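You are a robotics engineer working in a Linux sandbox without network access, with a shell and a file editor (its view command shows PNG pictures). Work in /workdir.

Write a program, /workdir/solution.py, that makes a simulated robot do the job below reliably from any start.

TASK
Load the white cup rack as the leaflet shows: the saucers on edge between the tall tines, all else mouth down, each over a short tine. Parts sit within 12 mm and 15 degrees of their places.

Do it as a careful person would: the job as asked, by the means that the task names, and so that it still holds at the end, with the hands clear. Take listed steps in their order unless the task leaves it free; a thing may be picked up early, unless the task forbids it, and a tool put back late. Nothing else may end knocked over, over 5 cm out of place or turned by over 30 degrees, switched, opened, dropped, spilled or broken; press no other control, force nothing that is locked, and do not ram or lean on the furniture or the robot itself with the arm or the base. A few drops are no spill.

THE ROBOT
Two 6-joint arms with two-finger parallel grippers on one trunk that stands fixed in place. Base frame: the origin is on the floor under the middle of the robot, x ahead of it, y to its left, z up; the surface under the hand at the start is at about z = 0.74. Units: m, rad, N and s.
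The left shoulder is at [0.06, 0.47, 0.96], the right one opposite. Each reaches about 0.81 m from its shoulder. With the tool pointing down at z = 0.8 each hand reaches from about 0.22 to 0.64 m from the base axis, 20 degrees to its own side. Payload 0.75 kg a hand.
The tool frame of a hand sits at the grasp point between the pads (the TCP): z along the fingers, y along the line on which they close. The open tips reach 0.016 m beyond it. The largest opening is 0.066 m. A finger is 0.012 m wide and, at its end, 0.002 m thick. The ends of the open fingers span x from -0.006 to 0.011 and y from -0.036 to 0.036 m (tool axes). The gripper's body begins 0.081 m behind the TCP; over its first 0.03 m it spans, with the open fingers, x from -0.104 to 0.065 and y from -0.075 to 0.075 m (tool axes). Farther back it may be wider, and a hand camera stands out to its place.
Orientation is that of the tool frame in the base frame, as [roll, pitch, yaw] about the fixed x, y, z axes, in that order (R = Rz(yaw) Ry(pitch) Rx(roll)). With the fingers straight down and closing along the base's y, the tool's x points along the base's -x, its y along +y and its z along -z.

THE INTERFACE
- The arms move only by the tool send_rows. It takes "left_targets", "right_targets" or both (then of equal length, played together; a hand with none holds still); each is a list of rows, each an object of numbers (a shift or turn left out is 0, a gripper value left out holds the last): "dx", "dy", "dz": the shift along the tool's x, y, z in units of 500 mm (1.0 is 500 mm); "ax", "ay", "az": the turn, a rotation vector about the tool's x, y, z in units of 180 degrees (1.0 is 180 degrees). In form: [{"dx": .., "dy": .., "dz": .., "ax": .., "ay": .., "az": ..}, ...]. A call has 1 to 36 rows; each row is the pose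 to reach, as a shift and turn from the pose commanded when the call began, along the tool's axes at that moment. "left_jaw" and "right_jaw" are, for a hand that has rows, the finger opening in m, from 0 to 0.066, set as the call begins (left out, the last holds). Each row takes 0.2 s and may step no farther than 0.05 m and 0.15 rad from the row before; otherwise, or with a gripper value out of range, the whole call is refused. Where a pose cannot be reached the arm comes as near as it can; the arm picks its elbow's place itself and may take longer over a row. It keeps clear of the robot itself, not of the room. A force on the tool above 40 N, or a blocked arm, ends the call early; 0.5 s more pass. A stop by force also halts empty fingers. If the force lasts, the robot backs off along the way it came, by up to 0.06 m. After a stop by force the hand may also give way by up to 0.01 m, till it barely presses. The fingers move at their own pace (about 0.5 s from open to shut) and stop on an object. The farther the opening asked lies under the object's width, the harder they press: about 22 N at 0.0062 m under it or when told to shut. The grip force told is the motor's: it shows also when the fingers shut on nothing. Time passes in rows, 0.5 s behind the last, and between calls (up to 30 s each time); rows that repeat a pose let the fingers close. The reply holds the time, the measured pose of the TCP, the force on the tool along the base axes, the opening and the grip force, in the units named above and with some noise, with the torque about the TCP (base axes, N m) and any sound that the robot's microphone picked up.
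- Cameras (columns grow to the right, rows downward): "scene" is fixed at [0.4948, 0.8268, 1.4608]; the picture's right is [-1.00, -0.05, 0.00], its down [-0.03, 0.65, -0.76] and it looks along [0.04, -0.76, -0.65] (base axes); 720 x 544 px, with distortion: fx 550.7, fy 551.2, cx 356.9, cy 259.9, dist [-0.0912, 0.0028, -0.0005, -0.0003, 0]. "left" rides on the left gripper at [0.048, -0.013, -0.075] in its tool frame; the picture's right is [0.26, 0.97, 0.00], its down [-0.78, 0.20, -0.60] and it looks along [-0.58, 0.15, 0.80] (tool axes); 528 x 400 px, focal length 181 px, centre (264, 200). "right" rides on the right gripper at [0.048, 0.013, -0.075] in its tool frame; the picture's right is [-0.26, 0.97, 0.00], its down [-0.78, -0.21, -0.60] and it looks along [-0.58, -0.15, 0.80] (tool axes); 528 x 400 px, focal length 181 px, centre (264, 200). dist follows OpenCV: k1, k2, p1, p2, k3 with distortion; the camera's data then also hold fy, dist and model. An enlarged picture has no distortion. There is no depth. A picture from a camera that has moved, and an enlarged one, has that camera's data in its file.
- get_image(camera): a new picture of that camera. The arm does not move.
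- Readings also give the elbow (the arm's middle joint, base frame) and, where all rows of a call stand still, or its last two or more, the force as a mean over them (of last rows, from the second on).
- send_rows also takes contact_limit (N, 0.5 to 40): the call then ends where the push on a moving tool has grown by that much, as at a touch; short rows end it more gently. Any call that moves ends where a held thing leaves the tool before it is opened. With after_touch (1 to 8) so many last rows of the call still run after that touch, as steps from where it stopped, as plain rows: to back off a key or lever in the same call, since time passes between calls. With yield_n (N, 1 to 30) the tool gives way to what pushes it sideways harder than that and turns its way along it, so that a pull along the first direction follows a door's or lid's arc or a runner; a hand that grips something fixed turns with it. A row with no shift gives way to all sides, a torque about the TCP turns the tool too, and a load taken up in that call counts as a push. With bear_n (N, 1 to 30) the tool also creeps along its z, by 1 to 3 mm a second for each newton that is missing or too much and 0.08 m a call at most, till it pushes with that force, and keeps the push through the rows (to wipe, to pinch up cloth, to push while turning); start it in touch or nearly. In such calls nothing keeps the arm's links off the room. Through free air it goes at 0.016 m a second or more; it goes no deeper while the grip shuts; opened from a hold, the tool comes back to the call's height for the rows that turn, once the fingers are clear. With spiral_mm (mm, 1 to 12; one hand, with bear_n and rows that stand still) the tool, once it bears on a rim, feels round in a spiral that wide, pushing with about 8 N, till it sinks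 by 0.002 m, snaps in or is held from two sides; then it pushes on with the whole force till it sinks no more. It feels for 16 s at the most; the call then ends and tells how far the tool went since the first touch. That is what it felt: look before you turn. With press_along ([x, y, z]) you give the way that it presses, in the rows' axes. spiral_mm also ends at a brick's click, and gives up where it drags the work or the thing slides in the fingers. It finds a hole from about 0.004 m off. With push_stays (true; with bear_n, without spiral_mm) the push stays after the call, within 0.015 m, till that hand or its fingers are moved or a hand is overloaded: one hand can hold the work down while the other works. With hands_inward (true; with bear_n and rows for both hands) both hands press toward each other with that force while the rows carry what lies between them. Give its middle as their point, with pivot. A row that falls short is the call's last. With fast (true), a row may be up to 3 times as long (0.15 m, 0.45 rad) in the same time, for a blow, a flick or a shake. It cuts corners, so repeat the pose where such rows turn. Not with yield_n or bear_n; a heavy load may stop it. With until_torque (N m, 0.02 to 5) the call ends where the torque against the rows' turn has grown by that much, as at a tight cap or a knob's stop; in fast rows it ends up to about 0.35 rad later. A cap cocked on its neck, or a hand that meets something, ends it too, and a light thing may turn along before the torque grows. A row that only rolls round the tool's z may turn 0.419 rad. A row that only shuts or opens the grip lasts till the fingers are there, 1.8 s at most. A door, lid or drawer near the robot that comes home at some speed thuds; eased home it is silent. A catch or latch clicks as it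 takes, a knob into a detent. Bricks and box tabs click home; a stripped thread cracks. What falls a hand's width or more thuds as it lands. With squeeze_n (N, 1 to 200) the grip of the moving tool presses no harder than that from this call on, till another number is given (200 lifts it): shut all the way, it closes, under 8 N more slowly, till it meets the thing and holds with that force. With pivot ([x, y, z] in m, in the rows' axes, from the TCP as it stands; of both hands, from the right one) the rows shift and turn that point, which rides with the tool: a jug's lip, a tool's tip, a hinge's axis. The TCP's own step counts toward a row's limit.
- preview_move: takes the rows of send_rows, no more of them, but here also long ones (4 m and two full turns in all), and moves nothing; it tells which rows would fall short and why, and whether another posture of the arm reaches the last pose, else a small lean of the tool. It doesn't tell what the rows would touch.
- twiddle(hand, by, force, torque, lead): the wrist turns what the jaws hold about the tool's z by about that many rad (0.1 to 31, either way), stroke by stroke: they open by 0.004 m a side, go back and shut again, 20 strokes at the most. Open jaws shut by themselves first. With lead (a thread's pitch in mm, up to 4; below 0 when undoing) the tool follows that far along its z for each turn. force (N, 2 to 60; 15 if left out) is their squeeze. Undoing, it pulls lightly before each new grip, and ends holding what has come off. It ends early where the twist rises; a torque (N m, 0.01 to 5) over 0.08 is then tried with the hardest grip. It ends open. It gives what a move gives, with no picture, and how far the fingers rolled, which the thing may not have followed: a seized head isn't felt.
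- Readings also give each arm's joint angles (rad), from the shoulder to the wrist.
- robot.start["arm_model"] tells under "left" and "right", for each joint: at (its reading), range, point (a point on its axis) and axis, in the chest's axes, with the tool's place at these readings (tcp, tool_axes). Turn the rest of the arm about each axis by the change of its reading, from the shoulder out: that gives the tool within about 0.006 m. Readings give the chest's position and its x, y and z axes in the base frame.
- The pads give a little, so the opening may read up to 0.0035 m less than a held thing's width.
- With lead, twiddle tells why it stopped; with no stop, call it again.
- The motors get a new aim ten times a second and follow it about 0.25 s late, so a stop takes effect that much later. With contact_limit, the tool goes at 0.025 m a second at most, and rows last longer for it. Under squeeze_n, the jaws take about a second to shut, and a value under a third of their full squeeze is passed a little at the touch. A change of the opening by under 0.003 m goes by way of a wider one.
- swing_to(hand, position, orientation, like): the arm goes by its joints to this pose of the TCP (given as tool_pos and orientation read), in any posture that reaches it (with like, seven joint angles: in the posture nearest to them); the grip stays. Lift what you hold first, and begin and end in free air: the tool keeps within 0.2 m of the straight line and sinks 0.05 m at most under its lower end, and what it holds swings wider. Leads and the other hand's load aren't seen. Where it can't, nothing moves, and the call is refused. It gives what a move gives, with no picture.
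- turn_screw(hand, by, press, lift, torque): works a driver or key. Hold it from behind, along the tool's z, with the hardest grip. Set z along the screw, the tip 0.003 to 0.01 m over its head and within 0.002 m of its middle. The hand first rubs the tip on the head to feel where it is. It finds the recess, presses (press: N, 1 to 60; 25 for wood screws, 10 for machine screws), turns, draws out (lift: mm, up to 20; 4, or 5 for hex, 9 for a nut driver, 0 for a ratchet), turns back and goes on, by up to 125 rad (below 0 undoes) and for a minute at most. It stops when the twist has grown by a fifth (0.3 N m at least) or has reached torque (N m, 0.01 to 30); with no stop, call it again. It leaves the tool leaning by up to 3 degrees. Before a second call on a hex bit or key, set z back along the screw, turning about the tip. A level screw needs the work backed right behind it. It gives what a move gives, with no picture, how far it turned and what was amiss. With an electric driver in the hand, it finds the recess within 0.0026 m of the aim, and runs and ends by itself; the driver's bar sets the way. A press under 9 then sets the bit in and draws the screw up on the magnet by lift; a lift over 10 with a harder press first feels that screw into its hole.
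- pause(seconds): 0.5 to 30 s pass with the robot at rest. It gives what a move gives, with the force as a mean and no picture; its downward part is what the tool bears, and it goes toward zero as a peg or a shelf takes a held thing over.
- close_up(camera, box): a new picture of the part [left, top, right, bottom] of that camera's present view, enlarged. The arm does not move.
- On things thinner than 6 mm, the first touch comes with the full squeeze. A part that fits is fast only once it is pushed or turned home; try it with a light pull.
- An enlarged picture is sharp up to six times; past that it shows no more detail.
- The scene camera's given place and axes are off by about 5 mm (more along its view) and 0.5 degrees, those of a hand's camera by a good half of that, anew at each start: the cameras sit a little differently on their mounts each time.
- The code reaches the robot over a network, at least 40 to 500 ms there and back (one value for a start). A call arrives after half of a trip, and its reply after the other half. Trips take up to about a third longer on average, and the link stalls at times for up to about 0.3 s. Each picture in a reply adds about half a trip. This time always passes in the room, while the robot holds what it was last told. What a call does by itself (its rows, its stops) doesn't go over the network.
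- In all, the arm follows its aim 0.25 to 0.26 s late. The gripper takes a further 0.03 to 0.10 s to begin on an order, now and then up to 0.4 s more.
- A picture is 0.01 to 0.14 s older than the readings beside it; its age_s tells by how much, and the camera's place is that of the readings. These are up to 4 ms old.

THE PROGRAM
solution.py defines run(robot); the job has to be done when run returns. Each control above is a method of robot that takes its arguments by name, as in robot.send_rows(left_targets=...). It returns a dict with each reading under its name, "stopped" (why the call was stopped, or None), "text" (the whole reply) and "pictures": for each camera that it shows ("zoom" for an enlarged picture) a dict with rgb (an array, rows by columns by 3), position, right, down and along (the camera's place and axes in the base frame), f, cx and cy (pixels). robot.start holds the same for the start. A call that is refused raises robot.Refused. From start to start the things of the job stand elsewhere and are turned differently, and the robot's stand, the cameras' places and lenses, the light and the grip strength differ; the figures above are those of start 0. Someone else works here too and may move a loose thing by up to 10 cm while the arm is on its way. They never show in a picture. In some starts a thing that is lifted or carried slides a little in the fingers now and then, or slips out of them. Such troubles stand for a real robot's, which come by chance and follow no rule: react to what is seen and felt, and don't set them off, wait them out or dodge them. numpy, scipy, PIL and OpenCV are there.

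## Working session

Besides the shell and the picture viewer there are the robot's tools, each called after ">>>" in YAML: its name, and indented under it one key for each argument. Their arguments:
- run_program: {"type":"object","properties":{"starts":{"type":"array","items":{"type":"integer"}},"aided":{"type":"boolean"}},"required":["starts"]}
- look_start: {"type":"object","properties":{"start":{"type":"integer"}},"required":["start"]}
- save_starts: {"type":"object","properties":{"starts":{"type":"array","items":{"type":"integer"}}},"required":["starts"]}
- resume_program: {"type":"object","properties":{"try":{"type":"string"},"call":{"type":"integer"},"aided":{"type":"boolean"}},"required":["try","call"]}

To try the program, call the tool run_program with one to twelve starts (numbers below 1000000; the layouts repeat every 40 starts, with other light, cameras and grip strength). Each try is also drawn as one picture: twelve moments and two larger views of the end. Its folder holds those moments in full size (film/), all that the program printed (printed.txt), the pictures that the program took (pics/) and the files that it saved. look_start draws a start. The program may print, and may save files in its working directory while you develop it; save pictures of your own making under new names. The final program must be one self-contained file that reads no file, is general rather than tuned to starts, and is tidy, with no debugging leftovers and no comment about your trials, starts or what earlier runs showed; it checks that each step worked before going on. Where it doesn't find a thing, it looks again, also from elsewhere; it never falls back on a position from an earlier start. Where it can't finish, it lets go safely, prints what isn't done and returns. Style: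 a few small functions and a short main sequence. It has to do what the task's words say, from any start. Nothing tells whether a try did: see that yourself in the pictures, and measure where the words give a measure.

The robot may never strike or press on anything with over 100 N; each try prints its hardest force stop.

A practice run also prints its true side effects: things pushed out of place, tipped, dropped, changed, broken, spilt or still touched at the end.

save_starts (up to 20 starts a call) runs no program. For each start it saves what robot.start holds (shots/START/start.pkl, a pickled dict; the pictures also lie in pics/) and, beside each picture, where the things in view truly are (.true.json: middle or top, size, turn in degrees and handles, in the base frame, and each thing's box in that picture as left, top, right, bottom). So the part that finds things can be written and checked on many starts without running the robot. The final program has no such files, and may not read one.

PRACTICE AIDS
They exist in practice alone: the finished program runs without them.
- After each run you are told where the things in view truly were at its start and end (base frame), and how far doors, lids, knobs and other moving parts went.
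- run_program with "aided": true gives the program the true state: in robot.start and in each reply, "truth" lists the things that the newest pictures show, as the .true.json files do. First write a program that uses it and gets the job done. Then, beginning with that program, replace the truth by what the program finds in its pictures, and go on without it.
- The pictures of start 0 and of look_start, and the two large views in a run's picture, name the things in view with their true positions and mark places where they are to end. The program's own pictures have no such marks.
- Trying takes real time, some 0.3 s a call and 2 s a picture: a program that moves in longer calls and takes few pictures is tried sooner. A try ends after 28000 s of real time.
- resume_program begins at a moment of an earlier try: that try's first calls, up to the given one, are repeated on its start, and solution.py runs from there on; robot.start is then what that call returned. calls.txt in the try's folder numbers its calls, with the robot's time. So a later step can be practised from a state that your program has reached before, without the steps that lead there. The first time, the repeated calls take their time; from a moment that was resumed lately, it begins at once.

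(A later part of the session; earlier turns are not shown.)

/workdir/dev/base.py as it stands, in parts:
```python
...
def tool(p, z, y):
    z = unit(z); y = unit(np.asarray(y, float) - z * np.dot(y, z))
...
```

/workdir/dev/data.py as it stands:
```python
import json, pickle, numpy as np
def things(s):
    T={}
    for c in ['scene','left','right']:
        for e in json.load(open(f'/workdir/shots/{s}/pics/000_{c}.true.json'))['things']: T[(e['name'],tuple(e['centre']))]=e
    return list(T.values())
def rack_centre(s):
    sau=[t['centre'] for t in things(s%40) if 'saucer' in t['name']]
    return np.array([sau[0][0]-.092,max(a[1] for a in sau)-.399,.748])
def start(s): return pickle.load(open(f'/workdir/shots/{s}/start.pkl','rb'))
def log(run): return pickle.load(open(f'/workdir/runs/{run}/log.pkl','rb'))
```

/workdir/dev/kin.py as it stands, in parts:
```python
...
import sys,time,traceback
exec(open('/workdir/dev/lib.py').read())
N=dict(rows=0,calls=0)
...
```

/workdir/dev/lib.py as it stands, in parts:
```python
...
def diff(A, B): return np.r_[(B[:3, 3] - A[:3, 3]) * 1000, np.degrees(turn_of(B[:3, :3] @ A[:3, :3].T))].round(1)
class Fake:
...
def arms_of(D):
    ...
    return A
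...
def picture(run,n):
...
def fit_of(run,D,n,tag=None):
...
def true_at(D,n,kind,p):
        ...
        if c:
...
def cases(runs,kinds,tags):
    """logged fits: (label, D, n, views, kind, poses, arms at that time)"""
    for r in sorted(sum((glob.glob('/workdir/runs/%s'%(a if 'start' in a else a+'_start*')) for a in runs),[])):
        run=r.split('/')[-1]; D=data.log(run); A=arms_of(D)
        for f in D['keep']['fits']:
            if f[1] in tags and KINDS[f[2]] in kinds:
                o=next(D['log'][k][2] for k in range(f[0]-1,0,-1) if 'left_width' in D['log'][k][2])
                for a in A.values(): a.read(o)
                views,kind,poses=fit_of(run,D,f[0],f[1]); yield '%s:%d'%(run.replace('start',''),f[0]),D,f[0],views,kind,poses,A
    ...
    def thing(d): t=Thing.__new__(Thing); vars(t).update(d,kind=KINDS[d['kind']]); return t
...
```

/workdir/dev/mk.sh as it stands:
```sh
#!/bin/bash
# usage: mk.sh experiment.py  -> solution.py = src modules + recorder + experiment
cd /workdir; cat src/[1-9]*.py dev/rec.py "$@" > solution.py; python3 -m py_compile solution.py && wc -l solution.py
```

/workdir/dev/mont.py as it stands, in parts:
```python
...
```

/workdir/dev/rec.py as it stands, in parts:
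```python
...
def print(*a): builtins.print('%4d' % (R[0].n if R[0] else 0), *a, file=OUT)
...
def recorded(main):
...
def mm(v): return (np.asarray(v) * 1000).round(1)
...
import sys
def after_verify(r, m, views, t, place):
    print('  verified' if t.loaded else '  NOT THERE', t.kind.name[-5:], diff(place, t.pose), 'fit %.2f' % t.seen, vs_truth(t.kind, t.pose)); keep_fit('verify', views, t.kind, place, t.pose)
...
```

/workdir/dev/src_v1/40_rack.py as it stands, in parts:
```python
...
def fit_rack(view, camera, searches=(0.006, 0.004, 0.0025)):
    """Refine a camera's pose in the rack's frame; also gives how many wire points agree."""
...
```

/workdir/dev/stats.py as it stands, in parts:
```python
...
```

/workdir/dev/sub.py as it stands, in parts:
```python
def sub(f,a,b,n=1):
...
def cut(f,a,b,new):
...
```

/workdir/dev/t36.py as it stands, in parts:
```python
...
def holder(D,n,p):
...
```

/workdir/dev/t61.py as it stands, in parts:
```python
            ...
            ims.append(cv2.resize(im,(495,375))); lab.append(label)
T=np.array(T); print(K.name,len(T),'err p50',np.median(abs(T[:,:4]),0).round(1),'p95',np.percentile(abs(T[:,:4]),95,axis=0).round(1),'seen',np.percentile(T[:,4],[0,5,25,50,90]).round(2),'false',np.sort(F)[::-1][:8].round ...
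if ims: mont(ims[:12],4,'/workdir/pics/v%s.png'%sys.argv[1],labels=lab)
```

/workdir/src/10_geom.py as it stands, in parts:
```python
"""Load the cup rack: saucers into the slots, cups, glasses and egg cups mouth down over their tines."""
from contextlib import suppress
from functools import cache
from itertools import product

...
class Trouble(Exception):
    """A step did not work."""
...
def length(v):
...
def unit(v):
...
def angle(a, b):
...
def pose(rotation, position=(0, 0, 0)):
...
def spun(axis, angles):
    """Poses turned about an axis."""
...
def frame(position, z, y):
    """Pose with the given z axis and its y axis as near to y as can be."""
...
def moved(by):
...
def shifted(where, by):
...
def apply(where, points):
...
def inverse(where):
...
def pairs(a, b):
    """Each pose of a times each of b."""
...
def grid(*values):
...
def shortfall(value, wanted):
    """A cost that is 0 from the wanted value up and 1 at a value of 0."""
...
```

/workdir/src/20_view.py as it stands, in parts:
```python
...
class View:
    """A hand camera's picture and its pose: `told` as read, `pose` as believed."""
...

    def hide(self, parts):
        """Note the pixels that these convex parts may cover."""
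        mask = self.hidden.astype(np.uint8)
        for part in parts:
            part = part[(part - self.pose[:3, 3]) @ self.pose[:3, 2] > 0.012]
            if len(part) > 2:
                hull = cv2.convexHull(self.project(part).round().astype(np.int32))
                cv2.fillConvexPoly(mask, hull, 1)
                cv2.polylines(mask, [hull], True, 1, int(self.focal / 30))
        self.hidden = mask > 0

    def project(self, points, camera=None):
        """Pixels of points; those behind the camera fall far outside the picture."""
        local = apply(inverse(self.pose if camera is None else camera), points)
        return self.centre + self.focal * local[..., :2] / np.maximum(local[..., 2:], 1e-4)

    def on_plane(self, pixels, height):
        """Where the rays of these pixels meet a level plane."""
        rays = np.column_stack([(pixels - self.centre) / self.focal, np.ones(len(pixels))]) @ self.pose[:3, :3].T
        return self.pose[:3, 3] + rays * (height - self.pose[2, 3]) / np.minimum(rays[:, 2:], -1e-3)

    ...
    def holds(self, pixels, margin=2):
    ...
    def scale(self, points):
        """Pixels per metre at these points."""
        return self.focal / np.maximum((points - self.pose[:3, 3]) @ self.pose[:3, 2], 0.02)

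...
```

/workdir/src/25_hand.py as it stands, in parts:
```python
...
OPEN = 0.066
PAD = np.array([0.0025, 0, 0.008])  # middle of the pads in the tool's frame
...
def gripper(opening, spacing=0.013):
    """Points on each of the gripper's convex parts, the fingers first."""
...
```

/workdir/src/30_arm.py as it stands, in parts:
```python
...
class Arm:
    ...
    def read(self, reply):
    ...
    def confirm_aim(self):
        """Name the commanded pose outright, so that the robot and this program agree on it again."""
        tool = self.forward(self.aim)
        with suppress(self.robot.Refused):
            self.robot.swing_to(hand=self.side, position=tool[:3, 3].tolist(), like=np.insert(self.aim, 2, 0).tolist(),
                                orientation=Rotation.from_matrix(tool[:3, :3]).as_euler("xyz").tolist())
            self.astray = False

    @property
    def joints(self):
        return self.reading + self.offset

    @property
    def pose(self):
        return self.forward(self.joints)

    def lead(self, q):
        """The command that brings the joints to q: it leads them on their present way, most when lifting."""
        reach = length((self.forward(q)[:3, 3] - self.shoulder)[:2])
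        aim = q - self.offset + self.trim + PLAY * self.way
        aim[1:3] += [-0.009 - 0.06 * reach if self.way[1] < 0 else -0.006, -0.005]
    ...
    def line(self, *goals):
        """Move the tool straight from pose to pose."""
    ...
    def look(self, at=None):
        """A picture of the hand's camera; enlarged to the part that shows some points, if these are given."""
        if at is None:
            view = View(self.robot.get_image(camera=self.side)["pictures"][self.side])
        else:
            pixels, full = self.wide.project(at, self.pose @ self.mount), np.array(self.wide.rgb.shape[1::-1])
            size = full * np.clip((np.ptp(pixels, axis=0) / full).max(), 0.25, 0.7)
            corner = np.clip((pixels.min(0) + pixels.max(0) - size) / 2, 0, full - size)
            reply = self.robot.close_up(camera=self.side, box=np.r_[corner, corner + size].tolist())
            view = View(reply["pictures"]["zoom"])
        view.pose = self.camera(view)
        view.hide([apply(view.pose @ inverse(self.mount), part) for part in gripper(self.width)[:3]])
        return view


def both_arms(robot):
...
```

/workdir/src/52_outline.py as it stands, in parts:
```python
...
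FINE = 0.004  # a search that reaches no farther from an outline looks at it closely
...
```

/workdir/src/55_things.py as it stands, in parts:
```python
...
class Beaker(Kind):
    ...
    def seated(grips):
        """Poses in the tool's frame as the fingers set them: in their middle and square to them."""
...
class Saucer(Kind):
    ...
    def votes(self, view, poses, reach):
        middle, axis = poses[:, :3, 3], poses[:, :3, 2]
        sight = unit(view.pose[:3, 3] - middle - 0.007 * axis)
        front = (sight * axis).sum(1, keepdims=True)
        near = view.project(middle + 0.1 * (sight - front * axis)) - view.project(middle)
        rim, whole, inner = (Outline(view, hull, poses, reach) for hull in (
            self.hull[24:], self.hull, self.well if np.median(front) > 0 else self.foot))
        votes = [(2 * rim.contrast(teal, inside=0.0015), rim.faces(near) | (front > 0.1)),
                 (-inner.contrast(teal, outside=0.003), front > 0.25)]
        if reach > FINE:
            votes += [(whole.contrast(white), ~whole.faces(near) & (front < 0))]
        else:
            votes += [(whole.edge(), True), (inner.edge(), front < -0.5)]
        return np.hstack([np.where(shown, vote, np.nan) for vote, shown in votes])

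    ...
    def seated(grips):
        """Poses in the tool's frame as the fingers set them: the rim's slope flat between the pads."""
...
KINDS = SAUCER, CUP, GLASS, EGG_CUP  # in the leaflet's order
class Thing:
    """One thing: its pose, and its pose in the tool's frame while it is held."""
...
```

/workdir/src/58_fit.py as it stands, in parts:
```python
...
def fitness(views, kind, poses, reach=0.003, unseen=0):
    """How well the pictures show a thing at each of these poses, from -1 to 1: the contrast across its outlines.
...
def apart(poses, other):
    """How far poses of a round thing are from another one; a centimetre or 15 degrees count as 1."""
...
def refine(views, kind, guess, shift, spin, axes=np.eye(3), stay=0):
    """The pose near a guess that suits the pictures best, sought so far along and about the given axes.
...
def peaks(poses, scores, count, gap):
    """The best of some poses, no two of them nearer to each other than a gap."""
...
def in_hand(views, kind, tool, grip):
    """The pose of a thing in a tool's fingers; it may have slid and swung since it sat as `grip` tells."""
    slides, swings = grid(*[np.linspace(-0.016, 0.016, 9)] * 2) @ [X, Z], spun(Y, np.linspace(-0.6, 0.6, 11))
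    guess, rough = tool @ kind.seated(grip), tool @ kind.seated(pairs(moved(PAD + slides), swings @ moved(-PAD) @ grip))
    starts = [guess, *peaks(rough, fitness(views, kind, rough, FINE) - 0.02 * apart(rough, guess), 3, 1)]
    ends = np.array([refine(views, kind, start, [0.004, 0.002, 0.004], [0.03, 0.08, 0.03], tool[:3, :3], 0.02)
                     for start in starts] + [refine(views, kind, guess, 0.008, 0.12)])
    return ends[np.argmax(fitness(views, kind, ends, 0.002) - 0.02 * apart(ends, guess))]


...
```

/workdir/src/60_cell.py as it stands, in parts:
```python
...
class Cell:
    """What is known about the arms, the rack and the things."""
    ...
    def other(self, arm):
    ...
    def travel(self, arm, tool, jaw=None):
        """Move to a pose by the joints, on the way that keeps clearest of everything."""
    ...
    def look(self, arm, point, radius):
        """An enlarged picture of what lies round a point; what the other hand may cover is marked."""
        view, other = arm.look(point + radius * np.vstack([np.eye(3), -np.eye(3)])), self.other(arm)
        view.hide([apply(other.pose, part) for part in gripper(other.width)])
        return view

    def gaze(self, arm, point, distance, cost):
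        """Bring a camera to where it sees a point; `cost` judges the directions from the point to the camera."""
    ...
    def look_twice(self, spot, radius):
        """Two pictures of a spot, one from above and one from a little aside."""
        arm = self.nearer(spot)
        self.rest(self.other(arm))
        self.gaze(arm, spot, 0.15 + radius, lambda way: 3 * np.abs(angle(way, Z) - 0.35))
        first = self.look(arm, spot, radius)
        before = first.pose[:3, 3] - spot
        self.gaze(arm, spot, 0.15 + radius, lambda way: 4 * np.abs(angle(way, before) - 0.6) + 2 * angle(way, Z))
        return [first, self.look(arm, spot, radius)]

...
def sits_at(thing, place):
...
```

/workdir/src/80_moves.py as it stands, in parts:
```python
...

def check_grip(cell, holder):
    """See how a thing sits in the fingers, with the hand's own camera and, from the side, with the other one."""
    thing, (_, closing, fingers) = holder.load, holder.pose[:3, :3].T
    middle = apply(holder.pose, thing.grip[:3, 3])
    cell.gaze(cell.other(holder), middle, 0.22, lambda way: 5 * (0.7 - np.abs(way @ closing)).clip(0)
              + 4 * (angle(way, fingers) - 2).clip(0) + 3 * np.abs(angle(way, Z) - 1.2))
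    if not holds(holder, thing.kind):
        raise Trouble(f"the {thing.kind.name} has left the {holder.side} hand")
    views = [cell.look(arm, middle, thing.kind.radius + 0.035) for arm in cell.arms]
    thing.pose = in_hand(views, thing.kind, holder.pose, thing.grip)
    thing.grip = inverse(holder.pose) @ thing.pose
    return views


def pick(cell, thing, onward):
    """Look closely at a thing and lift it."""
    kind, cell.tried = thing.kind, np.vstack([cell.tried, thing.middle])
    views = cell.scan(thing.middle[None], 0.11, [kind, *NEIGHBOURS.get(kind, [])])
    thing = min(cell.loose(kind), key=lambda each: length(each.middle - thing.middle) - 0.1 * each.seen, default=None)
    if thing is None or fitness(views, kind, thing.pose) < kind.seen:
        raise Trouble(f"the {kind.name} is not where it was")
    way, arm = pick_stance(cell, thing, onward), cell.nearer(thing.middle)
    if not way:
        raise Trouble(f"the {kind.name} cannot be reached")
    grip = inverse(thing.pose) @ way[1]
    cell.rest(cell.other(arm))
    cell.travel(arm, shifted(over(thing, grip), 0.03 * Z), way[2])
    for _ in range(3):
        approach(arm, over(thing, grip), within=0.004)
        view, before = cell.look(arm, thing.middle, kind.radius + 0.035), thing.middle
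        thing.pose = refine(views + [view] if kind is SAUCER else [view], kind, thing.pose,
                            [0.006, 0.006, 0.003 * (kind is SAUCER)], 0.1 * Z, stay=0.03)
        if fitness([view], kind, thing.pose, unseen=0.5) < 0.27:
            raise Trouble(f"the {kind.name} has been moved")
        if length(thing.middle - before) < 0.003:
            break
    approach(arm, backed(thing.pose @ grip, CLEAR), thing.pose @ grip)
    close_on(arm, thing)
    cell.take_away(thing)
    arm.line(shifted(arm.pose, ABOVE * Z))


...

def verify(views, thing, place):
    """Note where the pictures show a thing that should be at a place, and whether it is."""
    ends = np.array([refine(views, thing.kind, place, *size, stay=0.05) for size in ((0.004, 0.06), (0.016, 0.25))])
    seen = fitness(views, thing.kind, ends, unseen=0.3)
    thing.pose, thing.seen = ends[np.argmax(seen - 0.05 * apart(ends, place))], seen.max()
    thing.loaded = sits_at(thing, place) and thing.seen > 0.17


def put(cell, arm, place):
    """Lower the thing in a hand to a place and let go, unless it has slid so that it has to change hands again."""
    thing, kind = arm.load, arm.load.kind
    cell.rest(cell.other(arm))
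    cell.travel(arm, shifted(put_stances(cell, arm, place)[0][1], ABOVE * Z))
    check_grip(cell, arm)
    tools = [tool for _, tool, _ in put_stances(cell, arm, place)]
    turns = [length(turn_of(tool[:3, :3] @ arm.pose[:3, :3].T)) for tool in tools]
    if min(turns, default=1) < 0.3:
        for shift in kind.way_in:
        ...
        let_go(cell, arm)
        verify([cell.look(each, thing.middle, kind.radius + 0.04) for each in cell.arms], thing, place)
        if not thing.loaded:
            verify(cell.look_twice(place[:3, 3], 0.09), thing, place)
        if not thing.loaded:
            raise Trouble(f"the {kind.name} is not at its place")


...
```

```bash
cd /workdir; export OMP_NUM_THREADS=1 OPENBLAS_NUM_THREADS=1; python3 dev/stats.py 020 021 | cut -c1-190
```

```text
egg cup       handover  before   n105 med [ 0.4  0.2 -0.7] |.|p50 [1.1 0.6 0.9 1. ] p90 [3.  2.  3.1 4. ] max 8 fit p10 0.00 p50 0.00
egg cup       handover  check    n113 med [0.2 0.  0.1] |.|p50 [0.7 0.7 1.  1. ] p90 [1.8 2.  1.9 4. ] max 5 fit p10 0.51 p50 0.56
egg cup       handover  closed   n105 med [ 0.3 -0.1 -0.3] |.|p50 [1.1 0.8 1.  1. ] p90 [3.2 2.7 3.  4. ] max 9 fit p10 0.00 p50 0.00
egg cup       handover  letting  n  1 med [-0.7  0.   0.5] |.|p50 [0.7 0.  0.5 0. ] p90 [0.7 0.  0.5 0. ] max 1 fit p10 0.00 p50 0.00
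egg cup       handover  verified n 15 med [-0.1  0.7  0.8] |.|p50 [0.3 0.7 0.9 1. ] p90 [0.9 1.1 1.7 1. ] max 2 fit p10 0.30 p50 0.53
egg cup       pick      before   n 65 med [-0.4 -0.1  0.3] |.|p50 [0.5 0.6 0.6 1. ] p90 [2.  1.2 1.9 3. ] max 4 fit p10 0.00 p50 0.00
egg cup       pick      closed   n 65 med [-0.4 -0.1  0.3] |.|p50 [0.6 1.1 0.5 1. ] p90 [2.1 2.  2.  3. ] max 4 fit p10 0.00 p50 0.00
egg cup       pick      refined  n 66 med [ 0.  -0.  -0.4] |.|p50 [0.5 0.6 0.6 1. ] p90 [2.1 1.  1.9 3. ] max 70 fit p10 0.61 p50 0.65
egg cup       put       NOT      n  1 med [ 0.4  2.1 -0.4] |.|p50 [0.4 2.1 0.4 4. ] p90 [0.4 2.1 0.4 4. ] max 2 fit p10 0.16 p50 0.16
egg cup       put       check    n 78 med [-0.2  0.  -1.1] |.|p50 [0.6 0.6 1.2 1. ] p90 [1.5 1.5 2.3 3. ] max 5 fit p10 0.54 p50 0.63
egg cup       put       letting  n 64 med [-0.3 -0.   1. ] |.|p50 [0.7 0.6 1.  1. ] p90 [1.8 1.6 2.9 4. ] max 5 fit p10 0.00 p50 0.00
egg cup       put       verified n317 med [-0.2  0.3  0.5] |.|p50 [0.5 0.6 0.8 0. ] p90 [1.2 1.2 1.8 1. ] max 5 fit p10 0.44 p50 0.57
espresso cup  handover  before   n 96 med [-0.  -0.2 -0.4] |.|p50 [0.9 0.8 1.  2. ] p90 [2.3 2.6 2.4 4. ] max 38 fit p10 0.00 p50 0.00
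espresso cup  handover  check    n106 med [0.1 0.  0.1] |.|p50 [0.8 0.8 0.5 1. ] p90 [1.9 2.  1.4 4. ] max 36 fit p10 0.40 p50 0.50
espresso cup  handover  closed   n 95 med [-0.2 -0.1  0. ] |.|p50 [1.  0.9 1.  1. ] p90 [2.8 2.6 2.6 4. ] max 38 fit p10 0.00 p50 0.00
espresso cup  pick      before   n 64 med [-0.1 -0.7  0.6] |.|p50 [0.7 0.8 0.7 3. ] p90 [1.9 1.9 1.6 4. ] max 4 fit p10 0.00 p50 0.00
espresso cup  pick      closed   n 64 med [-0.2 -0.2  0.6] |.|p50 [0.8 0.7 0.8 3. ] p90 [2.  1.9 1.7 4. ] max 3 fit p10 0.00 p50 0.00
espresso cup  pick      refined  n 68 med [-0.6 -0.8 -0.6] |.|p50 [0.8 1.1 0.8 3. ] p90 [2.  2.5 1.7 4. ] max 75 fit p10 0.52 p50 0.59
espresso cup  put       check    n 86 med [-0.3 -0.4 -1. ] |.|p50 [0.7 0.8 1.1 1. ] p90 [1.8 1.9 2.2 3.5] max 5 fit p10 0.45 p50 0.52
espresso cup  put       letting  n 64 med [ 0.  -0.1  1. ] |.|p50 [0.6 0.6 1.4 2. ] p90 [1.4 1.4 2.5 3. ] max 4 fit p10 0.00 p50 0.00
espresso cup  put       verified n 64 med [-0.2  0.1  1.7] |.|p50 [0.5 0.4 1.9 1. ] p90 [1.4 1.  2.9 2. ] max 4 fit p10 0.48 p50 0.56
saucer        handover  before   n 18 med [-0.3 -0.8  1.4] |.|p50 [0.8 1.  1.6 1. ] p90 [1.8 3.6 4.1 2. ] max 7 fit p10 0.00 p50 0.00
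saucer        handover  check    n 20 med [ 0.4  0.  -0.8] |.|p50 [1.  0.8 1.  1. ] p90 [2.4 2.1 2.7 2.1] max 7 fit p10 0.57 p50 0.65
saucer        handover  closed   n 18 med [-0.6 -2.8  1.7] |.|p50 [1.1 2.8 1.7 1.5] p90 [1.6 4.2 3.9 2. ] max 7 fit p10 0.00 p50 0.00
saucer        pick      before   n 63 med [0.2 0.2 0.1] |.|p50 [0.5 0.5 0.6 0. ] p90 [1.9 1.3 2.2 1. ] max 5 fit p10 0.00 p50 0.00
saucer        pick      closed   n 63 med [ 0.1 -1.2  0. ] |.|p50 [0.5 1.2 0.6 1. ] p90 [2.1 2.9 2.  1. ] max 5 fit p10 0.00 p50 0.00
saucer        pick      refined  n 63 med [0.  0.2 0.1] |.|p50 [0.5 0.6 0.7 0. ] p90 [1.8 1.5 2.2 1. ] max 5 fit p10 0.45 p50 0.50
saucer        pick      verified n 31 med [-0.1  0.1  1.4] |.|p50 [0.3 0.4 1.5 0. ] p90 [1.  1.  2.6 1. ] max 4 fit p10 0.35 p50 0.52
saucer        put       check    n 65 med [-0.5  0.1 -0.5] |.|p50 [0.7 0.7 0.7 0. ] p90 [1.8 1.6 1.9 2. ] max 5 fit p10 0.42 p50 0.64
saucer        put       letting  n 63 med [-0.5  0.1  1. ] |.|p50 [0.8 0.5 1.1 0. ] p90 [2.  1.5 2.4 1. ] max 5 fit p10 0.00 p50 0.00
saucer        put       verified n 63 med [-0.5  0.2  1.2] |.|p50 [0.6 0.7 1.2 0. ] p90 [2.2 1.5 2.8 1. ] max 4 fit p10 0.34 p50 0.41
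shot glass    handover  before   n103 med [ 0.6  0.2 -0.2] |.|p50 [1.7 0.8 0.9 1. ] p90 [3.4 2.5 2.6 2. ] max 8 fit p10 0.00 p50 0.00
shot glass    handover  check    n104 med [ 0.3 -0.3  0.1] |.|p50 [0.7 0.8 0.8 1. ] p90 [1.6 1.8 1.8 2. ] max 5 fit p10 0.46 p50 0.52
shot glass    handover  closed   n103 med [0.  0.  0.2] |.|p50 [1.7 0.7 1.2 1. ] p90 [3.8 2.1 2.8 3. ] max 8 fit p10 0.00 p50 0.00
shot glass    pick      before   n 65 med [-0.1 -0.3 -0.4] |.|p50 [0.8 0.9 1.1 0. ] p90 [2.4 2.  2.5 1. ] max 6 fit p10 0.00 p50 0.00
shot glass    pick      closed   n 65 med [-0.3 -0.1 -0.4] |.|p50 [0.9 1.1 1.4 1. ] p90 [3.5 2.3 2.7 1.6] max 7 fit p10 0.00 p50 0.00
shot glass    pick      refined  n 69 med [0.4 0.3 0.5] |.|p50 [1.1 0.6 1.3 0. ] p90 [3.4 2.2 2.4 1. ] max 90 fit p10 0.63 p50 0.74
shot glass    pick      verified n 15 med [-0.1  0.6  0.7] |.|p50 [0.4 0.8 0.8 0. ] p90 [0.8 1.5 1.2 0.6] max 2 fit p10 0.48 p50 0.55
shot glass    put       check    n 70 med [-0.5  0.1 -0.4] |.|p50 [0.8 0.8 0.6 1. ] p90 [1.7 1.6 2.2 3. ] max 4 fit p10 0.49 p50 0.58
shot glass    put       letting  n 63 med [0.2 0.2 0.7] |.|p50 [0.9 0.7 0.9 1. ] p90 [2.1 1.8 2.3 2.8] max 4 fit p10 0.00 p50 0.00
shot glass    put       verified n 63 med [0.2 0.4 0.6] |.|p50 [0.6 0.4 0.8 0. ] p90 [1.5 1.2 1.8 1. ] max 3 fit p10 0.41 p50 0.58
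```

```bash
cd /workdir; export OMP_NUM_THREADS=1 OPENBLAS_NUM_THREADS=1; grep -h "check" runs/02[01]_start*/out.txt | python3 -c "
import sys,re,numpy as np
R=[]
for l in sys.stdin:
    f=float(re.search(r'fit (\S+)',l).group(1)); e=re.search(r'true-est \[(.*?)\]',l)
    e=np.linalg.norm([float(x) for x in e.group(1).split()]) if e else -1
    w=float(re.search(r' w (\S+)',l).group(1))
    R.append((f,round(e,1),w))
R.sort(); print(len(R)); print(R[:40])
"
cat > dev/t80.py <<'E'
exec(open('/workdir/dev/lib.py').read())
import time
def in_hand2(views, kind, tool, grip):
    slides, swings = grid(*[np.linspace(-0.028, 0.028, 15)] * 2) @ [X, Z], spun(Y, np.linspace(-0.6, 0.6, 11))
    guess, rough = tool @ kind.seated(grip), tool @ kind.seated(pairs(moved(PAD + slides), swings @ moved(-PAD) @ grip))
    starts = [guess, *peaks(rough, fitness(views, kind, rough, FINE) - 0.02 * apart(rough, guess), 3, 1)]
    ends = np.array([refine(views, kind, start, [0.004, 0.002, 0.004], [0.03, 0.08, 0.03], tool[:3, :3], 0.02)
                     for start in starts] + [refine(views, kind, guess, 0.008, 0.12)])
    return ends
for a in sys.argv[1:]:
    run,n=a.split(':'); run=run.replace('_','_start'); n=int(n); D=data.log(run); A=arms_of(D)
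    o=next(D['log'][k][2] for k in range(n-1,0,-1) if 'left_width' in D['log'][k][2])
    for x in A.values(): x.read(o)
    views,kind,(guess,old)=fit_of(run,D,n,'check')
    h=min((x for x in A.values() if x.width<.06),key=lambda x:length(x.pose[:3,3]-guess[:3,3])); T=h.pose
    t0=time.process_time(); ends=in_hand2(views,kind,T,inverse(T)@guess); print(a,'cpu %.1f'%(time.process_time()-t0))
    for P in ends:
        p,t=true_at(D,n,kind,P[:3,3]); print('   ',(1000*(p-P[:3,3])@T[:3,:3]).round(1),'tilt',t['tilt'],round(np.degrees(angle(P[:3,2],Z))),'fit %.2f %.2f'%(fitness(views,kind,P,.002)[0],fitness(views,kind,P)[0]),[round(fitness([v],kind,P,.002)[0],2) for v in views],'apart %.1f'%apart(P,guess))
E
python3 dev/t80.py 021_1:243 021_1:255 021_1:269
```

```text
642
[(0.14, np.float64(25.9), 49.5), (0.2, np.float64(7.0), 49.2), (0.24, np.float64(4.8), 4.6), (0.29, np.float64(1.6), 51.1), (0.3, np.float64(36.4), 52.3), (0.33, np.float64(1.7), 40.0), (0.34, np.float64(1.2), 4.1), (0.34, np.float64(2.3), 51.2), (0.35, np.float64(1.3), 50.5), (0.35, np.float64(1.6), 50.6), (0.36, np.float64(0.9), 4.7), (0.36, np.float64(6.0), 2.7), (0.36, np.float64(6.7), 2.7), (0.37, np.float64(1.4), 50.8), (0.37, np.float64(2.0), 4.4), (0.38, np.float64(4.8), 40.7), (0.38, np.float64(7.1), 50.3), (0.39, np.float64(1.7), 4.2), (0.39, np.float64(2.1), 51.7), (0.39, np.float64(2.8), 50.5), (0.39, np.float64(4.8), 52.0), (0.4, np.float64(1.4), 4.4), (0.4, np.float64(2.3), 51.3), (0.4, np.float64(3.0), 52.6), (0.41, np.float64(0.5), 50.6), (0.41, np.float64(0.9), 42.0), (0.41, np.float64(1.1), 51.9), (0.41, np.float64(1.4), 51.9), (0.41, np.float64(1.7), 51.5), (0.41, np.float64(1.9), 52.1), (0.41, np.float64(2.0), 51.5), (0.41, np.float64(5.5), 51.1), (0.42, np.float64(0.8), 4.4), (0.42, np.float64(1.3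), 50.9), (0.42, np.float64(1.6), 4.4), (0.42, np.float64(1.9), 43.0), (0.42, np.float64(2.3), 41.9), (0.43, np.float64(1.3), 49.0), (0.43, np.float64(1.5), 3.8), (0.43, np.float64(2.0), 52.4)]
021_1:243 cpu 0.8
    [-4.2  0.3 22.5] tilt 45 44 fit 0.19 0.19 [np.float64(0.13), np.float64(0.25)] apart 0.4
    [ 0.9  1.1 -3.7] tilt 45 44 fit 0.36 0.39 [np.float64(0.44), np.float64(0.27)] apart 2.5
    [-4.8 -0.8 42.2] tilt 45 45 fit 0.32 0.32 [np.float64(0.32), np.float64(0.33)] apart 2.2
    [ 1.2  0.8 -3.1] tilt 45 46 fit 0.30 0.32 [np.float64(0.43), np.float64(0.15)] apart 2.8
    [-0.5 -3.4 -0.1] tilt 45 36 fit 0.22 0.29 [np.float64(0.3), np.float64(0.13)] apart 2.7
021_1:255 cpu 0.7
    [ 11.9   3.4 -38.4] tilt 61 62 fit 0.06 0.07 [np.float64(0.07), np.float64(0.05)] apart 0.8
    [-6.4 -0.1 -1.9] tilt 61 82 fit 0.33 0.28 [np.float64(0.28), np.float64(0.41)] apart 5.4
    [ 13.5  -0.4 -19.7] tilt 61 79 fit 0.11 0.14 [np.float64(0.2), np.float64(0.05)] apart 2.8
    [ 25.9   0.  -21.7] tilt 61 61 fit 0.09 0.13 [np.float64(0.09), np.float64(0.09)] apart 1.6
    [ -8.6   1.4 -33. ] tilt 61 49 fit 0.07 0.11 [np.float64(0.01), np.float64(0.12)] apart 3.4
021_1:269 cpu 0.7
    [  8.2   1.7 -27.8] tilt 77 83 fit 0.12 0.11 [np.float64(0.15), np.float64(0.1)] apart 0.5
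    [  6.7   0.2 -23.5] tilt 77 63 fit 0.13 0.12 [np.float64(0.06), np.float64(0.17)] apart 1.4
    [ 0.1 -1.4 -2. ] tilt 77 77 fit 0.21 0.22 [np.float64(0.03), np.float64(0.28)] apart 2.8
    [  4.    1.8 -26.4] tilt 77 76 fit 0.12 0.16 [np.float64(0.05), np.float64(0.17)] apart 0.7
    [  3.8   2.1 -27. ] tilt 77 75 fit 0.14 0.17 [np.float64(0.08), np.float64(0.18)] apart 0.9
```

```bash
cd /workdir; export OMP_NUM_THREADS=1 OPENBLAS_NUM_THREADS=1; cat > dev/t81.py <<'E'
import glob,sys,numpy as np
sys.path.insert(0,'/workdir/dev'); import data
for r in sorted(glob.glob('/workdir/runs/01[56]_*')+glob.glob('/workdir/runs/02*')):
    try: D=data.log(r.split('/')[-1])
    except Exception as e: continue
    S={}
    for n,k,o in D['log']:
        for t in o.get('truth') or []:
            if t['name'] not in ('espresso saucer','espresso cup','shot glass','egg cup'): S.setdefault(t['name'],[]).append(list(t['centre'])+[t['yaw']/1000])
    print(r.split('/')[-1],{k:float((1000*np.ptp(v,axis=0)).max().round(1)) for k,v in S.items()})
print([t for t in o['truth']][:1])
E
python3 dev/t81.py | cut -c1-200; grep -h "MOVED" runs/016*/out.txt runs/020*/out.txt | grep -v "leaflet\|board\|rack" | cut -c1-120 | head -40
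```

```text
015_start0 {}
015_start1 {}
015_start14 {}
015_start2 {'cup rack': 0.0, 'grey work board': 0.0}
015_start24 {'cup rack': 0.0, 'grey work board': 0.0}
015_start33 {}
015_start5 {}
015_start7 {}
016_start0 {}
016_start1 {}
016_start14 {}
016_start2 {'cup rack': 0.0, 'grey work board': 0.0}
016_start24 {'cup rack': 0.0, 'grey work board': 0.0}
016_start33 {}
016_start5 {}
016_start7 {}
020_start1 {}
020_start14 {}
020_start2 {'cup rack': 0.0, 'grey work board': 0.0, 'leaflet': 0.0}
020_start24 {'cup rack': 0.0, 'grey work board': 0.0}
020_start3 {}
020_start33 {}
020_start5 {}
020_start7 {}
021_start1 {}
021_start21 {'cup rack': 0.0, 'leaflet': 0.0, 'grey work board': 0.0}
021_start24 {'cup rack': 0.0, 'grey work board': 0.0}
021_start26 {'cup rack': 0.0, 'grey work board': 0.0, 'leaflet': 1.0}
021_start31 {}
021_start32 {'cup rack': 0.0}
021_start35 {'cup rack': 0.0}
021_start9 {}
[{'name': 'espresso saucer', 'centre': [0.504, 0.104, 0.817], 'size': [0.115, 0.115, 0.014], 'yaw': -5.0, 'tilt': 88, 'foot_top_z': [0.743, 0.892]}]
 255    MOVED espresso cup [  3. 327.  27.] tilt 0 tools at [102, 321]
 478    MOVED shot glass [ -32. -111.   28.] tilt 84 tools at [129, 143]
 481    MOVED espresso cup [-110.   65.   35.] tilt 180 tools at [143, 203]
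 839    MOVED shot glass [-17. -99.  27.] tilt 84 tools at [46, 248]
 676    MOVED shot glass [ 252. -373.   13.] tilt 84 tools at [417, 24]
 661    MOVED shot glass [ 185. -512.   12.] tilt 85 tools at [499, 20]
 474    MOVED shot glass [  68. -600.   12.] tilt 85 tools at [1066, 95]
 978    MOVED egg cup [-131. -333.   22.] tilt 0 tools at [787, 109]
 273    MOVED espresso cup [-55. 361.  27.] tilt 0 tools at [102, 733]
 274    MOVED espresso cup [-43. 357.  27.] tilt 0 tools at [91, 732]
 262    MOVED espresso cup [-38. 408.  27.] tilt 0 tools at [89, 785]
 456    MOVED shot glass [-117. -527.   22.] tilt 0 tools at [990, 127]
 395    MOVED shot glass [ 257. -379.   12.] tilt 84 tools at [929, 82]
 385    MOVED shot glass [ 187. -512.   12.] tilt 85 tools at [1007, 27]
 787    MOVED egg cup [-42. 390.  21.] tilt 83 tools at [9, 801]
```

```bash
cd /workdir; export OMP_NUM_THREADS=1 OPENBLAS_NUM_THREADS=1; cat dev/sub.py; cat > /tmp/e.py <<'E'
exec(open('dev/sub.py').read())
sub('src/58_fit.py','np.linspace(-0.016, 0.016, 9)] * 2) @ [X, Z]','np.linspace(-0.028, 0.028, 15)] * 2) @ [X, Z]')
cut('src/80_moves.py','def check_grip(','def pick(','''def check_grip(cell, holder):
    """See how a thing sits in the fingers: with the hand's own camera and, till it is clear, from side after side."""
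    thing, other, (_, closing, fingers) = holder.load, cell.other(holder), holder.pose[:3, :3].T
    middle, views = apply(holder.pose, thing.grip[:3, 3]), []

    def cost(way):
        return (5 * (0.7 - np.abs(way @ closing)).clip(0) + 4 * (angle(way, fingers) - 2).clip(0)
                + 3 * np.abs(angle(way, Z) - 1.2) + sum(8 * shortfall(angle(way, view.eye - middle), 1.2)
                                                        for view in views[1:]))

    for _ in range(3):
        cell.gaze(other, middle, 0.22, cost)
        if not holds(holder, thing.kind):
            raise Trouble(f"the {thing.kind.name} has left the {holder.side} hand")
        views += [cell.look(arm, middle, thing.kind.radius + 0.04) for arm in [holder, other][bool(views):]]
        thing.pose = in_hand(views, thing.kind, holder.pose, thing.grip)
        if fitness(views, thing.kind, thing.pose) > 0.37 + 0.05 * apart(thing.pose, holder.pose @ thing.grip):
            break
    thing.grip = inverse(holder.pose) @ thing.pose
    return views


''')
sub('src/20_view.py','''    def hide(self, parts):''','''    @property
    def eye(self):
        return self.pose[:3, 3]

    def hide(self, parts):''')
cut('src/20_view.py','    def hide(self, parts):','    def project(','''    def without(self, parts):
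        """This view, the pixels that some convex parts may cover marked as hidden."""
        mask, view = self.hidden.astype(np.uint8), copy(self)
        for part in parts:
            part = part[(part - self.eye) @ self.pose[:3, 2] > 0.012]
            if len(part) > 2:
                hull = cv2.convexHull(self.project(part).round().astype(np.int32))
                cv2.fillConvexPoly(mask, hull, 1)
                cv2.polylines(mask, [hull], True, 1, int(self.focal / 30))
        view.hidden, view.layers = mask > 0, {}
        return view

''')
sub('src/10_geom.py','from contextlib import suppress\n','from contextlib import suppress\nfrom copy import copy\n')
sub('src/20_view.py','return self.pose[:3, 3] + rays * (height - self.pose[2, 3])','return self.eye + rays * (height - self.eye[2])')
sub('src/20_view.py','(points - self.pose[:3, 3]) @ self.pose[:3, 2], 0.02','(points - self.eye) @ self.pose[:3, 2], 0.02')
sub('src/30_arm.py','''        view.hide([apply(view.pose @ inverse(self.mount), part) for part in gripper(self.width)[:3]])
        return view
''','''        return view.without([apply(view.pose @ inverse(self.mount), part) for part in gripper(self.width)[:3]])
''')
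sub('src/60_cell.py','''        view.hide([apply(other.pose, part) for part in gripper(other.width)])
        return view
''','''        return view.without([apply(other.pose, part) for part in gripper(other.width)])
''')
sub('src/60_cell.py','before = first.pose[:3, 3] - spot','before = first.eye - spot')
sub('src/55_things.py','unit(view.pose[:3, 3] - middle','unit(view.eye - middle')
cut('src/80_moves.py','def verify(','def put(','''def verify(cell, views, thing, place):
    """Note where the pictures show a thing that should be at a place, and tell whether it is."""
    views = [view.without([apply(other.pose, other.kind.hull) for other in cell.things if other is not thing
                           and length(other.middle - view.eye) < length(thing.middle - view.eye)]) for view in views]
    ends = np.array([refine(views, thing.kind, place, *size, stay=0.05) for size in ((0.004, 0.06), (0.016, 0.25))])
    seen = fitness(views, thing.kind, ends, unseen=0.2)
    thing.pose, thing.seen = ends[np.argmax(seen - 0.05 * apart(ends, place))], seen.max()
    thing.loaded = sits_at(thing, place) and thing.seen > 0.2
    return thing.loaded


def confirm(cell, views, thing, place):
    """Whether a thing is at a place, by these pictures or else by new ones."""
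    return verify(cell, views, thing, place) or verify(cell, cell.look_twice(place[:3, 3], 0.09), thing, place)


''')
sub('src/80_moves.py','''        verify([cell.look(each, thing.middle, kind.radius + 0.04) for each in cell.arms], thing, place)
        if not thing.loaded:
            verify(cell.look_twice(place[:3, 3], 0.09), thing, place)
        if not thing.loaded:
''','''        if not confirm(cell, [cell.look(each, thing.middle, kind.radius + 0.04) for each in cell.arms], thing, place):
''')
sub('src/90_main.py','                verify(views, thing, place)','                confirm(cell, views, thing, place)')
sub('dev/rec.py','def after_verify(r, m, views, t, place):','def after_verify(r, m, cell, views, t, place):')
E
python3 /tmp/e.py; grep -n "\.hide(" src/*.py dev/kin.py dev/lib.py
cat > dev/t82.py <<'E'
"""verify offline with occlusion: present and absent"""
exec(open('/workdir/dev/lib.py').read())
class C: pass
R=[]
for r in sorted(sum((glob.glob('/workdir/runs/%s'%a) for a in sys.argv[1:]),[])):
    run=r.split('/')[-1]; D=data.log(run); cell=C(); cell.things=[]
    for i,f in enumerate(D['keep']['fits']):
        if f[1]!='verify': continue
        kind=KINDS[f[2]]; place,old=f[4]; views=[]
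        for k,P,fo,c,h in f[3]:
            v=View.__new__(View); v.rgb=picture(run,k); v.pose=v.told=P; v.focal=fo; v.centre=c; v.layers={}
            v.hidden=np.unpackbits(h)[:v.rgb.shape[0]*v.rgb.shape[1]].reshape(v.rgb.shape[:2])>0; views.append(v)
        t=next((t for t in cell.things if length(t.middle-place[:3,3])<.015),None); final=t is not None
        if t is None: t=Thing(kind,place,1); cell.things.append(t)
        before=fitness(views,kind,old,unseen=.3)[0]
        ok=verify(cell,views,t,place); p,tr=true_at(D,f[0],kind,t.middle)
        R.append((f[2],final,ok,t.seen,before,1000*length(p-t.middle)))
        if t.seen<.3 or not ok or R[-1][-1]>5: print(run,f[0],kind.name,np.round(R[-1][1:],2))
        if not final:   # the next, still empty places
            for q in D['keep']['rack']@kind.places:
                if all(length(x.middle-q[:3,3])>.015 for x in cell.things):
                    g=Thing(kind,q,1); ok=verify(cell,views,g,q); R.append((f[2],2,ok,g.seen,0,0)); break
R=np.array(R,float)
for k in range(4):
    for s in range(3):
        a=R[(R[:,0]==k)&(R[:,1]==s)]
        if len(a): print(KINDS[k].name,['put','final','absent'][s],len(a),'ok',a[:,2].sum(),'seen',np.percentile(a[:,3],[0,10,50,90,100]).round(2),'before',np.percentile(a[:,4],[0,10,50]).round(2),'err',np.percentile(a[:,5],[50,90,100]).round(1))
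E
(python3 dev/t82.py '021_start[12]*' > /tmp/a.txt 2>&1 &) ; python3 dev/t82.py '021_start[39]*'; sleep 5; cat /tmp/a.txt
```

```text
def sub(f,a,b,n=1):
    s=open('/workdir/src/'+f).read(); assert s.count(a)>=1,(f,a); assert n!=1 or s.count(a)==1,(f,a,s.count(a)); open('/workdir/src/'+f,'w').write(s.replace(a,b))
def cut(f,a,b,new):
    s=open('/workdir/src/'+f).read(); i=s.index(a); j=s.index(b,i) if b else len(s); open('/workdir/src/'+f,'w').write(s[:i]+new+s[j:])
src/30_arm.py:173:        view.hide([apply(view.pose @ inverse(self.mount), part) for part in gripper(self.width)[:3]])
src/60_cell.py:81:        view.hide([apply(other.pose, part) for part in gripper(other.width)])
dev/lib.py:44:    T=v.pose@inverse(arm.mount); v.hide([apply(T,f) for f in gripper(w)[:3]])
Traceback (most recent call last):
  File "/workdir/dev/t82.py", line 16, in <module>
    ok=verify(cell,views,t,place); p,tr=true_at(D,f[0],kind,t.middle)
TypeError: verify() takes 3 positional arguments but 4 were givenTraceback (most recent call last):
  File "/tmp/e.py", line 2, in <module>
    sub('src/58_fit.py','np.linspace(-0.016, 0.016, 9)] * 2) @ [X, Z]','np.linspace(-0.028, 0.028, 15)] * 2) @ [X, Z]')
    ~~~^^^^^^^^^^^^^^^^^^^^^^^^^^^^^^^^^^^^^^^^^^^^^^^^^^^^^^^^^^^^^^^^^^^^^^^^^^^^^^^^^^^^^^^^^^^^^^^^^^^^^^^^^^^^^^^^
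  File "<string>", line 2, in sub
FileNotFoundError: [Errno 2] No such file or directory: '/workdir/src/src/58_fit.py'
Traceback (most recent call last):
  File "/workdir/dev/t82.py", line 16, in <module>
    ok=verify(cell,views,t,place); p,tr=true_at(D,f[0],kind,t.middle)
TypeError: verify() takes 3 positional arguments but 4 were given
```

```bash
cd /workdir; export OMP_NUM_THREADS=1 OPENBLAS_NUM_THREADS=1; sed -i "s#('src/#('#g; s#('dev/rec.py'#('../dev/rec.py'#" /tmp/e.py; python3 /tmp/e.py; grep -n "\.hide(" src/*.py; python3 dev/t82.py '021_start[12]*' > /tmp/a.txt 2>&1 & python3 dev/t82.py '021_start[39]*'; wait; cat /tmp/a.txt
```

```text
021_start32 107 saucer [0.   1.   0.28 0.29 2.85]
021_start32 768 saucer [1.   1.   0.28 0.16 1.38]
021_start32 1249 saucer [1.   1.   0.29 0.19 2.97]
saucer put 16 ok 16.0 seen [0.28 0.36 0.49 0.61 0.69] before [0.29 0.3  0.39] err [2.9 3.6 3.7]
saucer final 20 ok 20.0 seen [0.28 0.35 0.43 0.54 0.56] before [0.16 0.27 0.43] err [1.5 2.4 3. ]
saucer absent 12 ok 0.0 seen [0.03 0.03 0.06 0.1  0.14] before [0. 0. 0.] err [0. 0. 0.]
espresso cup put 16 ok 16.0 seen [0.5  0.51 0.55 0.6  0.61] before [0.46 0.49 0.56] err [2.2 3.2 3.9]
espresso cup final 20 ok 20.0 seen [0.46 0.47 0.53 0.58 0.6 ] before [0.46 0.48 0.54] err [1.5 3.1 3.6]
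espresso cup absent 12 ok 1.0 seen [0.01 0.02 0.12 0.18 0.23] before [0. 0. 0.] err [0. 0. 0.]
shot glass put 16 ok 16.0 seen [0.49 0.52 0.59 0.62 0.63] before [0.37 0.4  0.57] err [1.1 2.5 3. ]
shot glass final 20 ok 20.0 seen [0.47 0.49 0.53 0.59 0.59] before [0.47 0.5  0.54] err [1.  1.6 2.3]
shot glass absent 12 ok 2.0 seen [0.06 0.09 0.16 0.23 0.36] before [0. 0. 0.] err [0. 0. 0.]
egg cup put 16 ok 16.0 seen [0.62 0.64 0.69 0.75 0.77] before [0.59 0.63 0.69] err [1.8 2.3 2.4]
egg cup final 20 ok 20.0 seen [0.61 0.63 0.67 0.7  0.7 ] before [0.62 0.64 0.67] err [1.2 2.7 2.9]
egg cup absent 12 ok 0.0 seen [0.03 0.04 0.06 0.2  0.2 ] before [0. 0. 0.] err [0. 0. 0.]
saucer put 16 ok 16.0 seen [0.34 0.44 0.54 0.65 0.69] before [0.35 0.37 0.4 ] err [1.8 3.2 3.8]
saucer final 16 ok 16.0 seen [0.39 0.43 0.46 0.52 0.59] before [0.22 0.27 0.46] err [1.2 2.1 2.1]
saucer absent 12 ok 0.0 seen [0.01 0.01 0.04 0.08 0.1 ] before [0. 0. 0.] err [0. 0. 0.]
espresso cup put 16 ok 16.0 seen [0.47 0.49 0.58 0.63 0.65] before [0.48 0.5  0.58] err [2.1 3.3 3.8]
espresso cup final 16 ok 16.0 seen [0.47 0.5  0.52 0.56 0.58] before [0.48 0.48 0.52] err [1.3 1.7 1.9]
espresso cup absent 12 ok 1.0 seen [0.02 0.05 0.11 0.2  0.21] before [0. 0. 0.] err [0. 0. 0.]
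shot glass put 16 ok 16.0 seen [0.5  0.54 0.61 0.64 0.65] before [0.39 0.44 0.58] err [1.4 2.6 2.8]
shot glass final 16 ok 16.0 seen [0.51 0.52 0.55 0.6  0.61] before [0.51 0.53 0.56] err [1.4 2.3 2.7]
shot glass absent 12 ok 1.0 seen [0.05 0.08 0.13 0.23 0.41] before [0. 0. 0.] err [0. 0. 0.]
egg cup put 16 ok 16.0 seen [0.59 0.62 0.69 0.73 0.74] before [0.59 0.6  0.67] err [2.3 4.1 4.9]
egg cup final 16 ok 16.0 seen [0.63 0.65 0.67 0.69 0.7 ] before [0.64 0.66 0.68] err [1.2 2.  2.1]
egg cup absent 12 ok 0.0 seen [0.02 0.03 0.07 0.2  0.2 ] before [0. 0. 0.] err [0. 0. 0.]
```

```bash
cd /workdir; export OMP_NUM_THREADS=1 OPENBLAS_NUM_THREADS=1; python3 - <<'E'
exec(open('dev/sub.py').read())
sub('80_moves.py','thing.seen > 0.2\n','thing.seen > 0.8 * thing.kind.seen\n')
E
cat > dev/e13.py <<'E'
def main(robot):
    cell = Cell(both_arms(robot)); arm = cell.arms[1]
    def show(tag):
        v = arm.look(); cam, n = fit_rack(v, inverse(cell.rack) @ v.pose); 
        print(tag, n, diff(cell.rack, v.pose @ inverse(cam)), [(t['name'], t['centre']) for t in R[0].truth if 'rack' in t['name']])
    top = frame(apply(cell.rack, [0.0, -0.1, 0.25]), -Z, Y)
    cell.travel(arm, top); show('before')
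    T = frame(apply(cell.rack, [0.0, -0.21, 0.055]), -Z, X)
    cell.travel(arm, shifted(T, 0.09 * Z), 0); arm.line(T)
    for k in range(1, 9):
        try: arm.line(shifted(T, 0.005 * k * Y))
        except Trouble as t: print(t); break
        print(k, mm(apply(inverse(cell.rack), arm.pose[:3, 3])), arm.reply['right_force'])
    arm.line(T, shifted(T, 0.09 * Z)); cell.travel(arm, top, OPEN); show('after')
run = recorded(main)
E
dev/mk.sh dev/e13.py; (for k in 0 1; do python3 dev/t55.py $k 020 021; done > /tmp/t55a.txt 2>&1 &)
```

```text
1630 solution.py
```

>>> run_program:
  starts: [24]
  aided: true

```text
start 24: the program ran to its end; ended at 198 s after 78 calls; force stops 0; side effects: none; picture: runs/022_start24/film.png
truly, at the start (base frame, m): espresso saucer middle [0.67, 0.399, 0.808], turned -90.0 degrees; espresso saucer middle [0.67, 0.353, 0.808], turned -90.0 degrees; espresso saucer middle [0.67, 0.307, 0.808], turned -90.0 degrees; espresso saucer middle [0.67, 0.261, 0.808], turned -90.0 degrees; espresso cup middle [0.555, 0.38, 0.775], turned -90.0 degrees; espresso cup middle [0.555, 0.285, 0.775], turned -90.0 degrees; espresso cup middle [0.486, 0.377, 0.775], turned -92.0 degrees; espresso cup middle [0.463, 0.285, 0.775], turned -90.0 degrees; shot glass middle [0.699, -0.322, 0.778], turned -165.0 degrees; shot glass middle [0.623, -0.275, 0.778], turned -90.0 degrees; shot glass middle [0.529, -0.468, 0.77], turned -93.0 degrees; egg cup middle [0.535, -0.264, 0.77], turned 156.0 degrees; egg cup middle [0.533, -0.389, 0.77], turned 14.0 degrees; egg cup middle [0.439, -0.258, 0.77], turned 149.0 degrees; egg cup middle [0.45, -0.386, 0.77], turned -121.0 degrees; cup rack middle [0.578, 0.0, 0.793], turned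 -90.0 degrees
truly, at the end (base frame, m): espresso saucer middle [0.67, 0.399, 0.808], turned -90.0 degrees; espresso saucer middle [0.67, 0.353, 0.808], turned -90.0 degrees; espresso saucer middle [0.67, 0.307, 0.808], turned -90.0 degrees; espresso saucer middle [0.67, 0.261, 0.808], turned -90.0 degrees; espresso cup middle [0.555, 0.38, 0.775], turned -90.0 degrees; espresso cup middle [0.486, 0.377, 0.775], turned -92.0 degrees; espresso cup middle [0.463, 0.285, 0.775], turned -90.0 degrees; shot glass middle [0.699, -0.322, 0.778], turned -165.0 degrees; shot glass middle [0.643, -0.528, 0.77], turned 120.0 degrees; shot glass middle [0.623, -0.275, 0.778], turned -90.0 degrees; shot glass middle [0.529, -0.468, 0.77], turned -93.0 degrees; egg cup middle [0.535, -0.264, 0.77], turned 156.0 degrees; egg cup middle [0.533, -0.389, 0.77], turned 15.0 degrees; egg cup middle [0.439, -0.258, 0.77], turned 149.0 degrees; egg cup middle [0.45, -0.386, 0.77], turned -121.0 degrees; cup rack middle [0.579, 0.011, 0.793], turned -89.0 degrees
```

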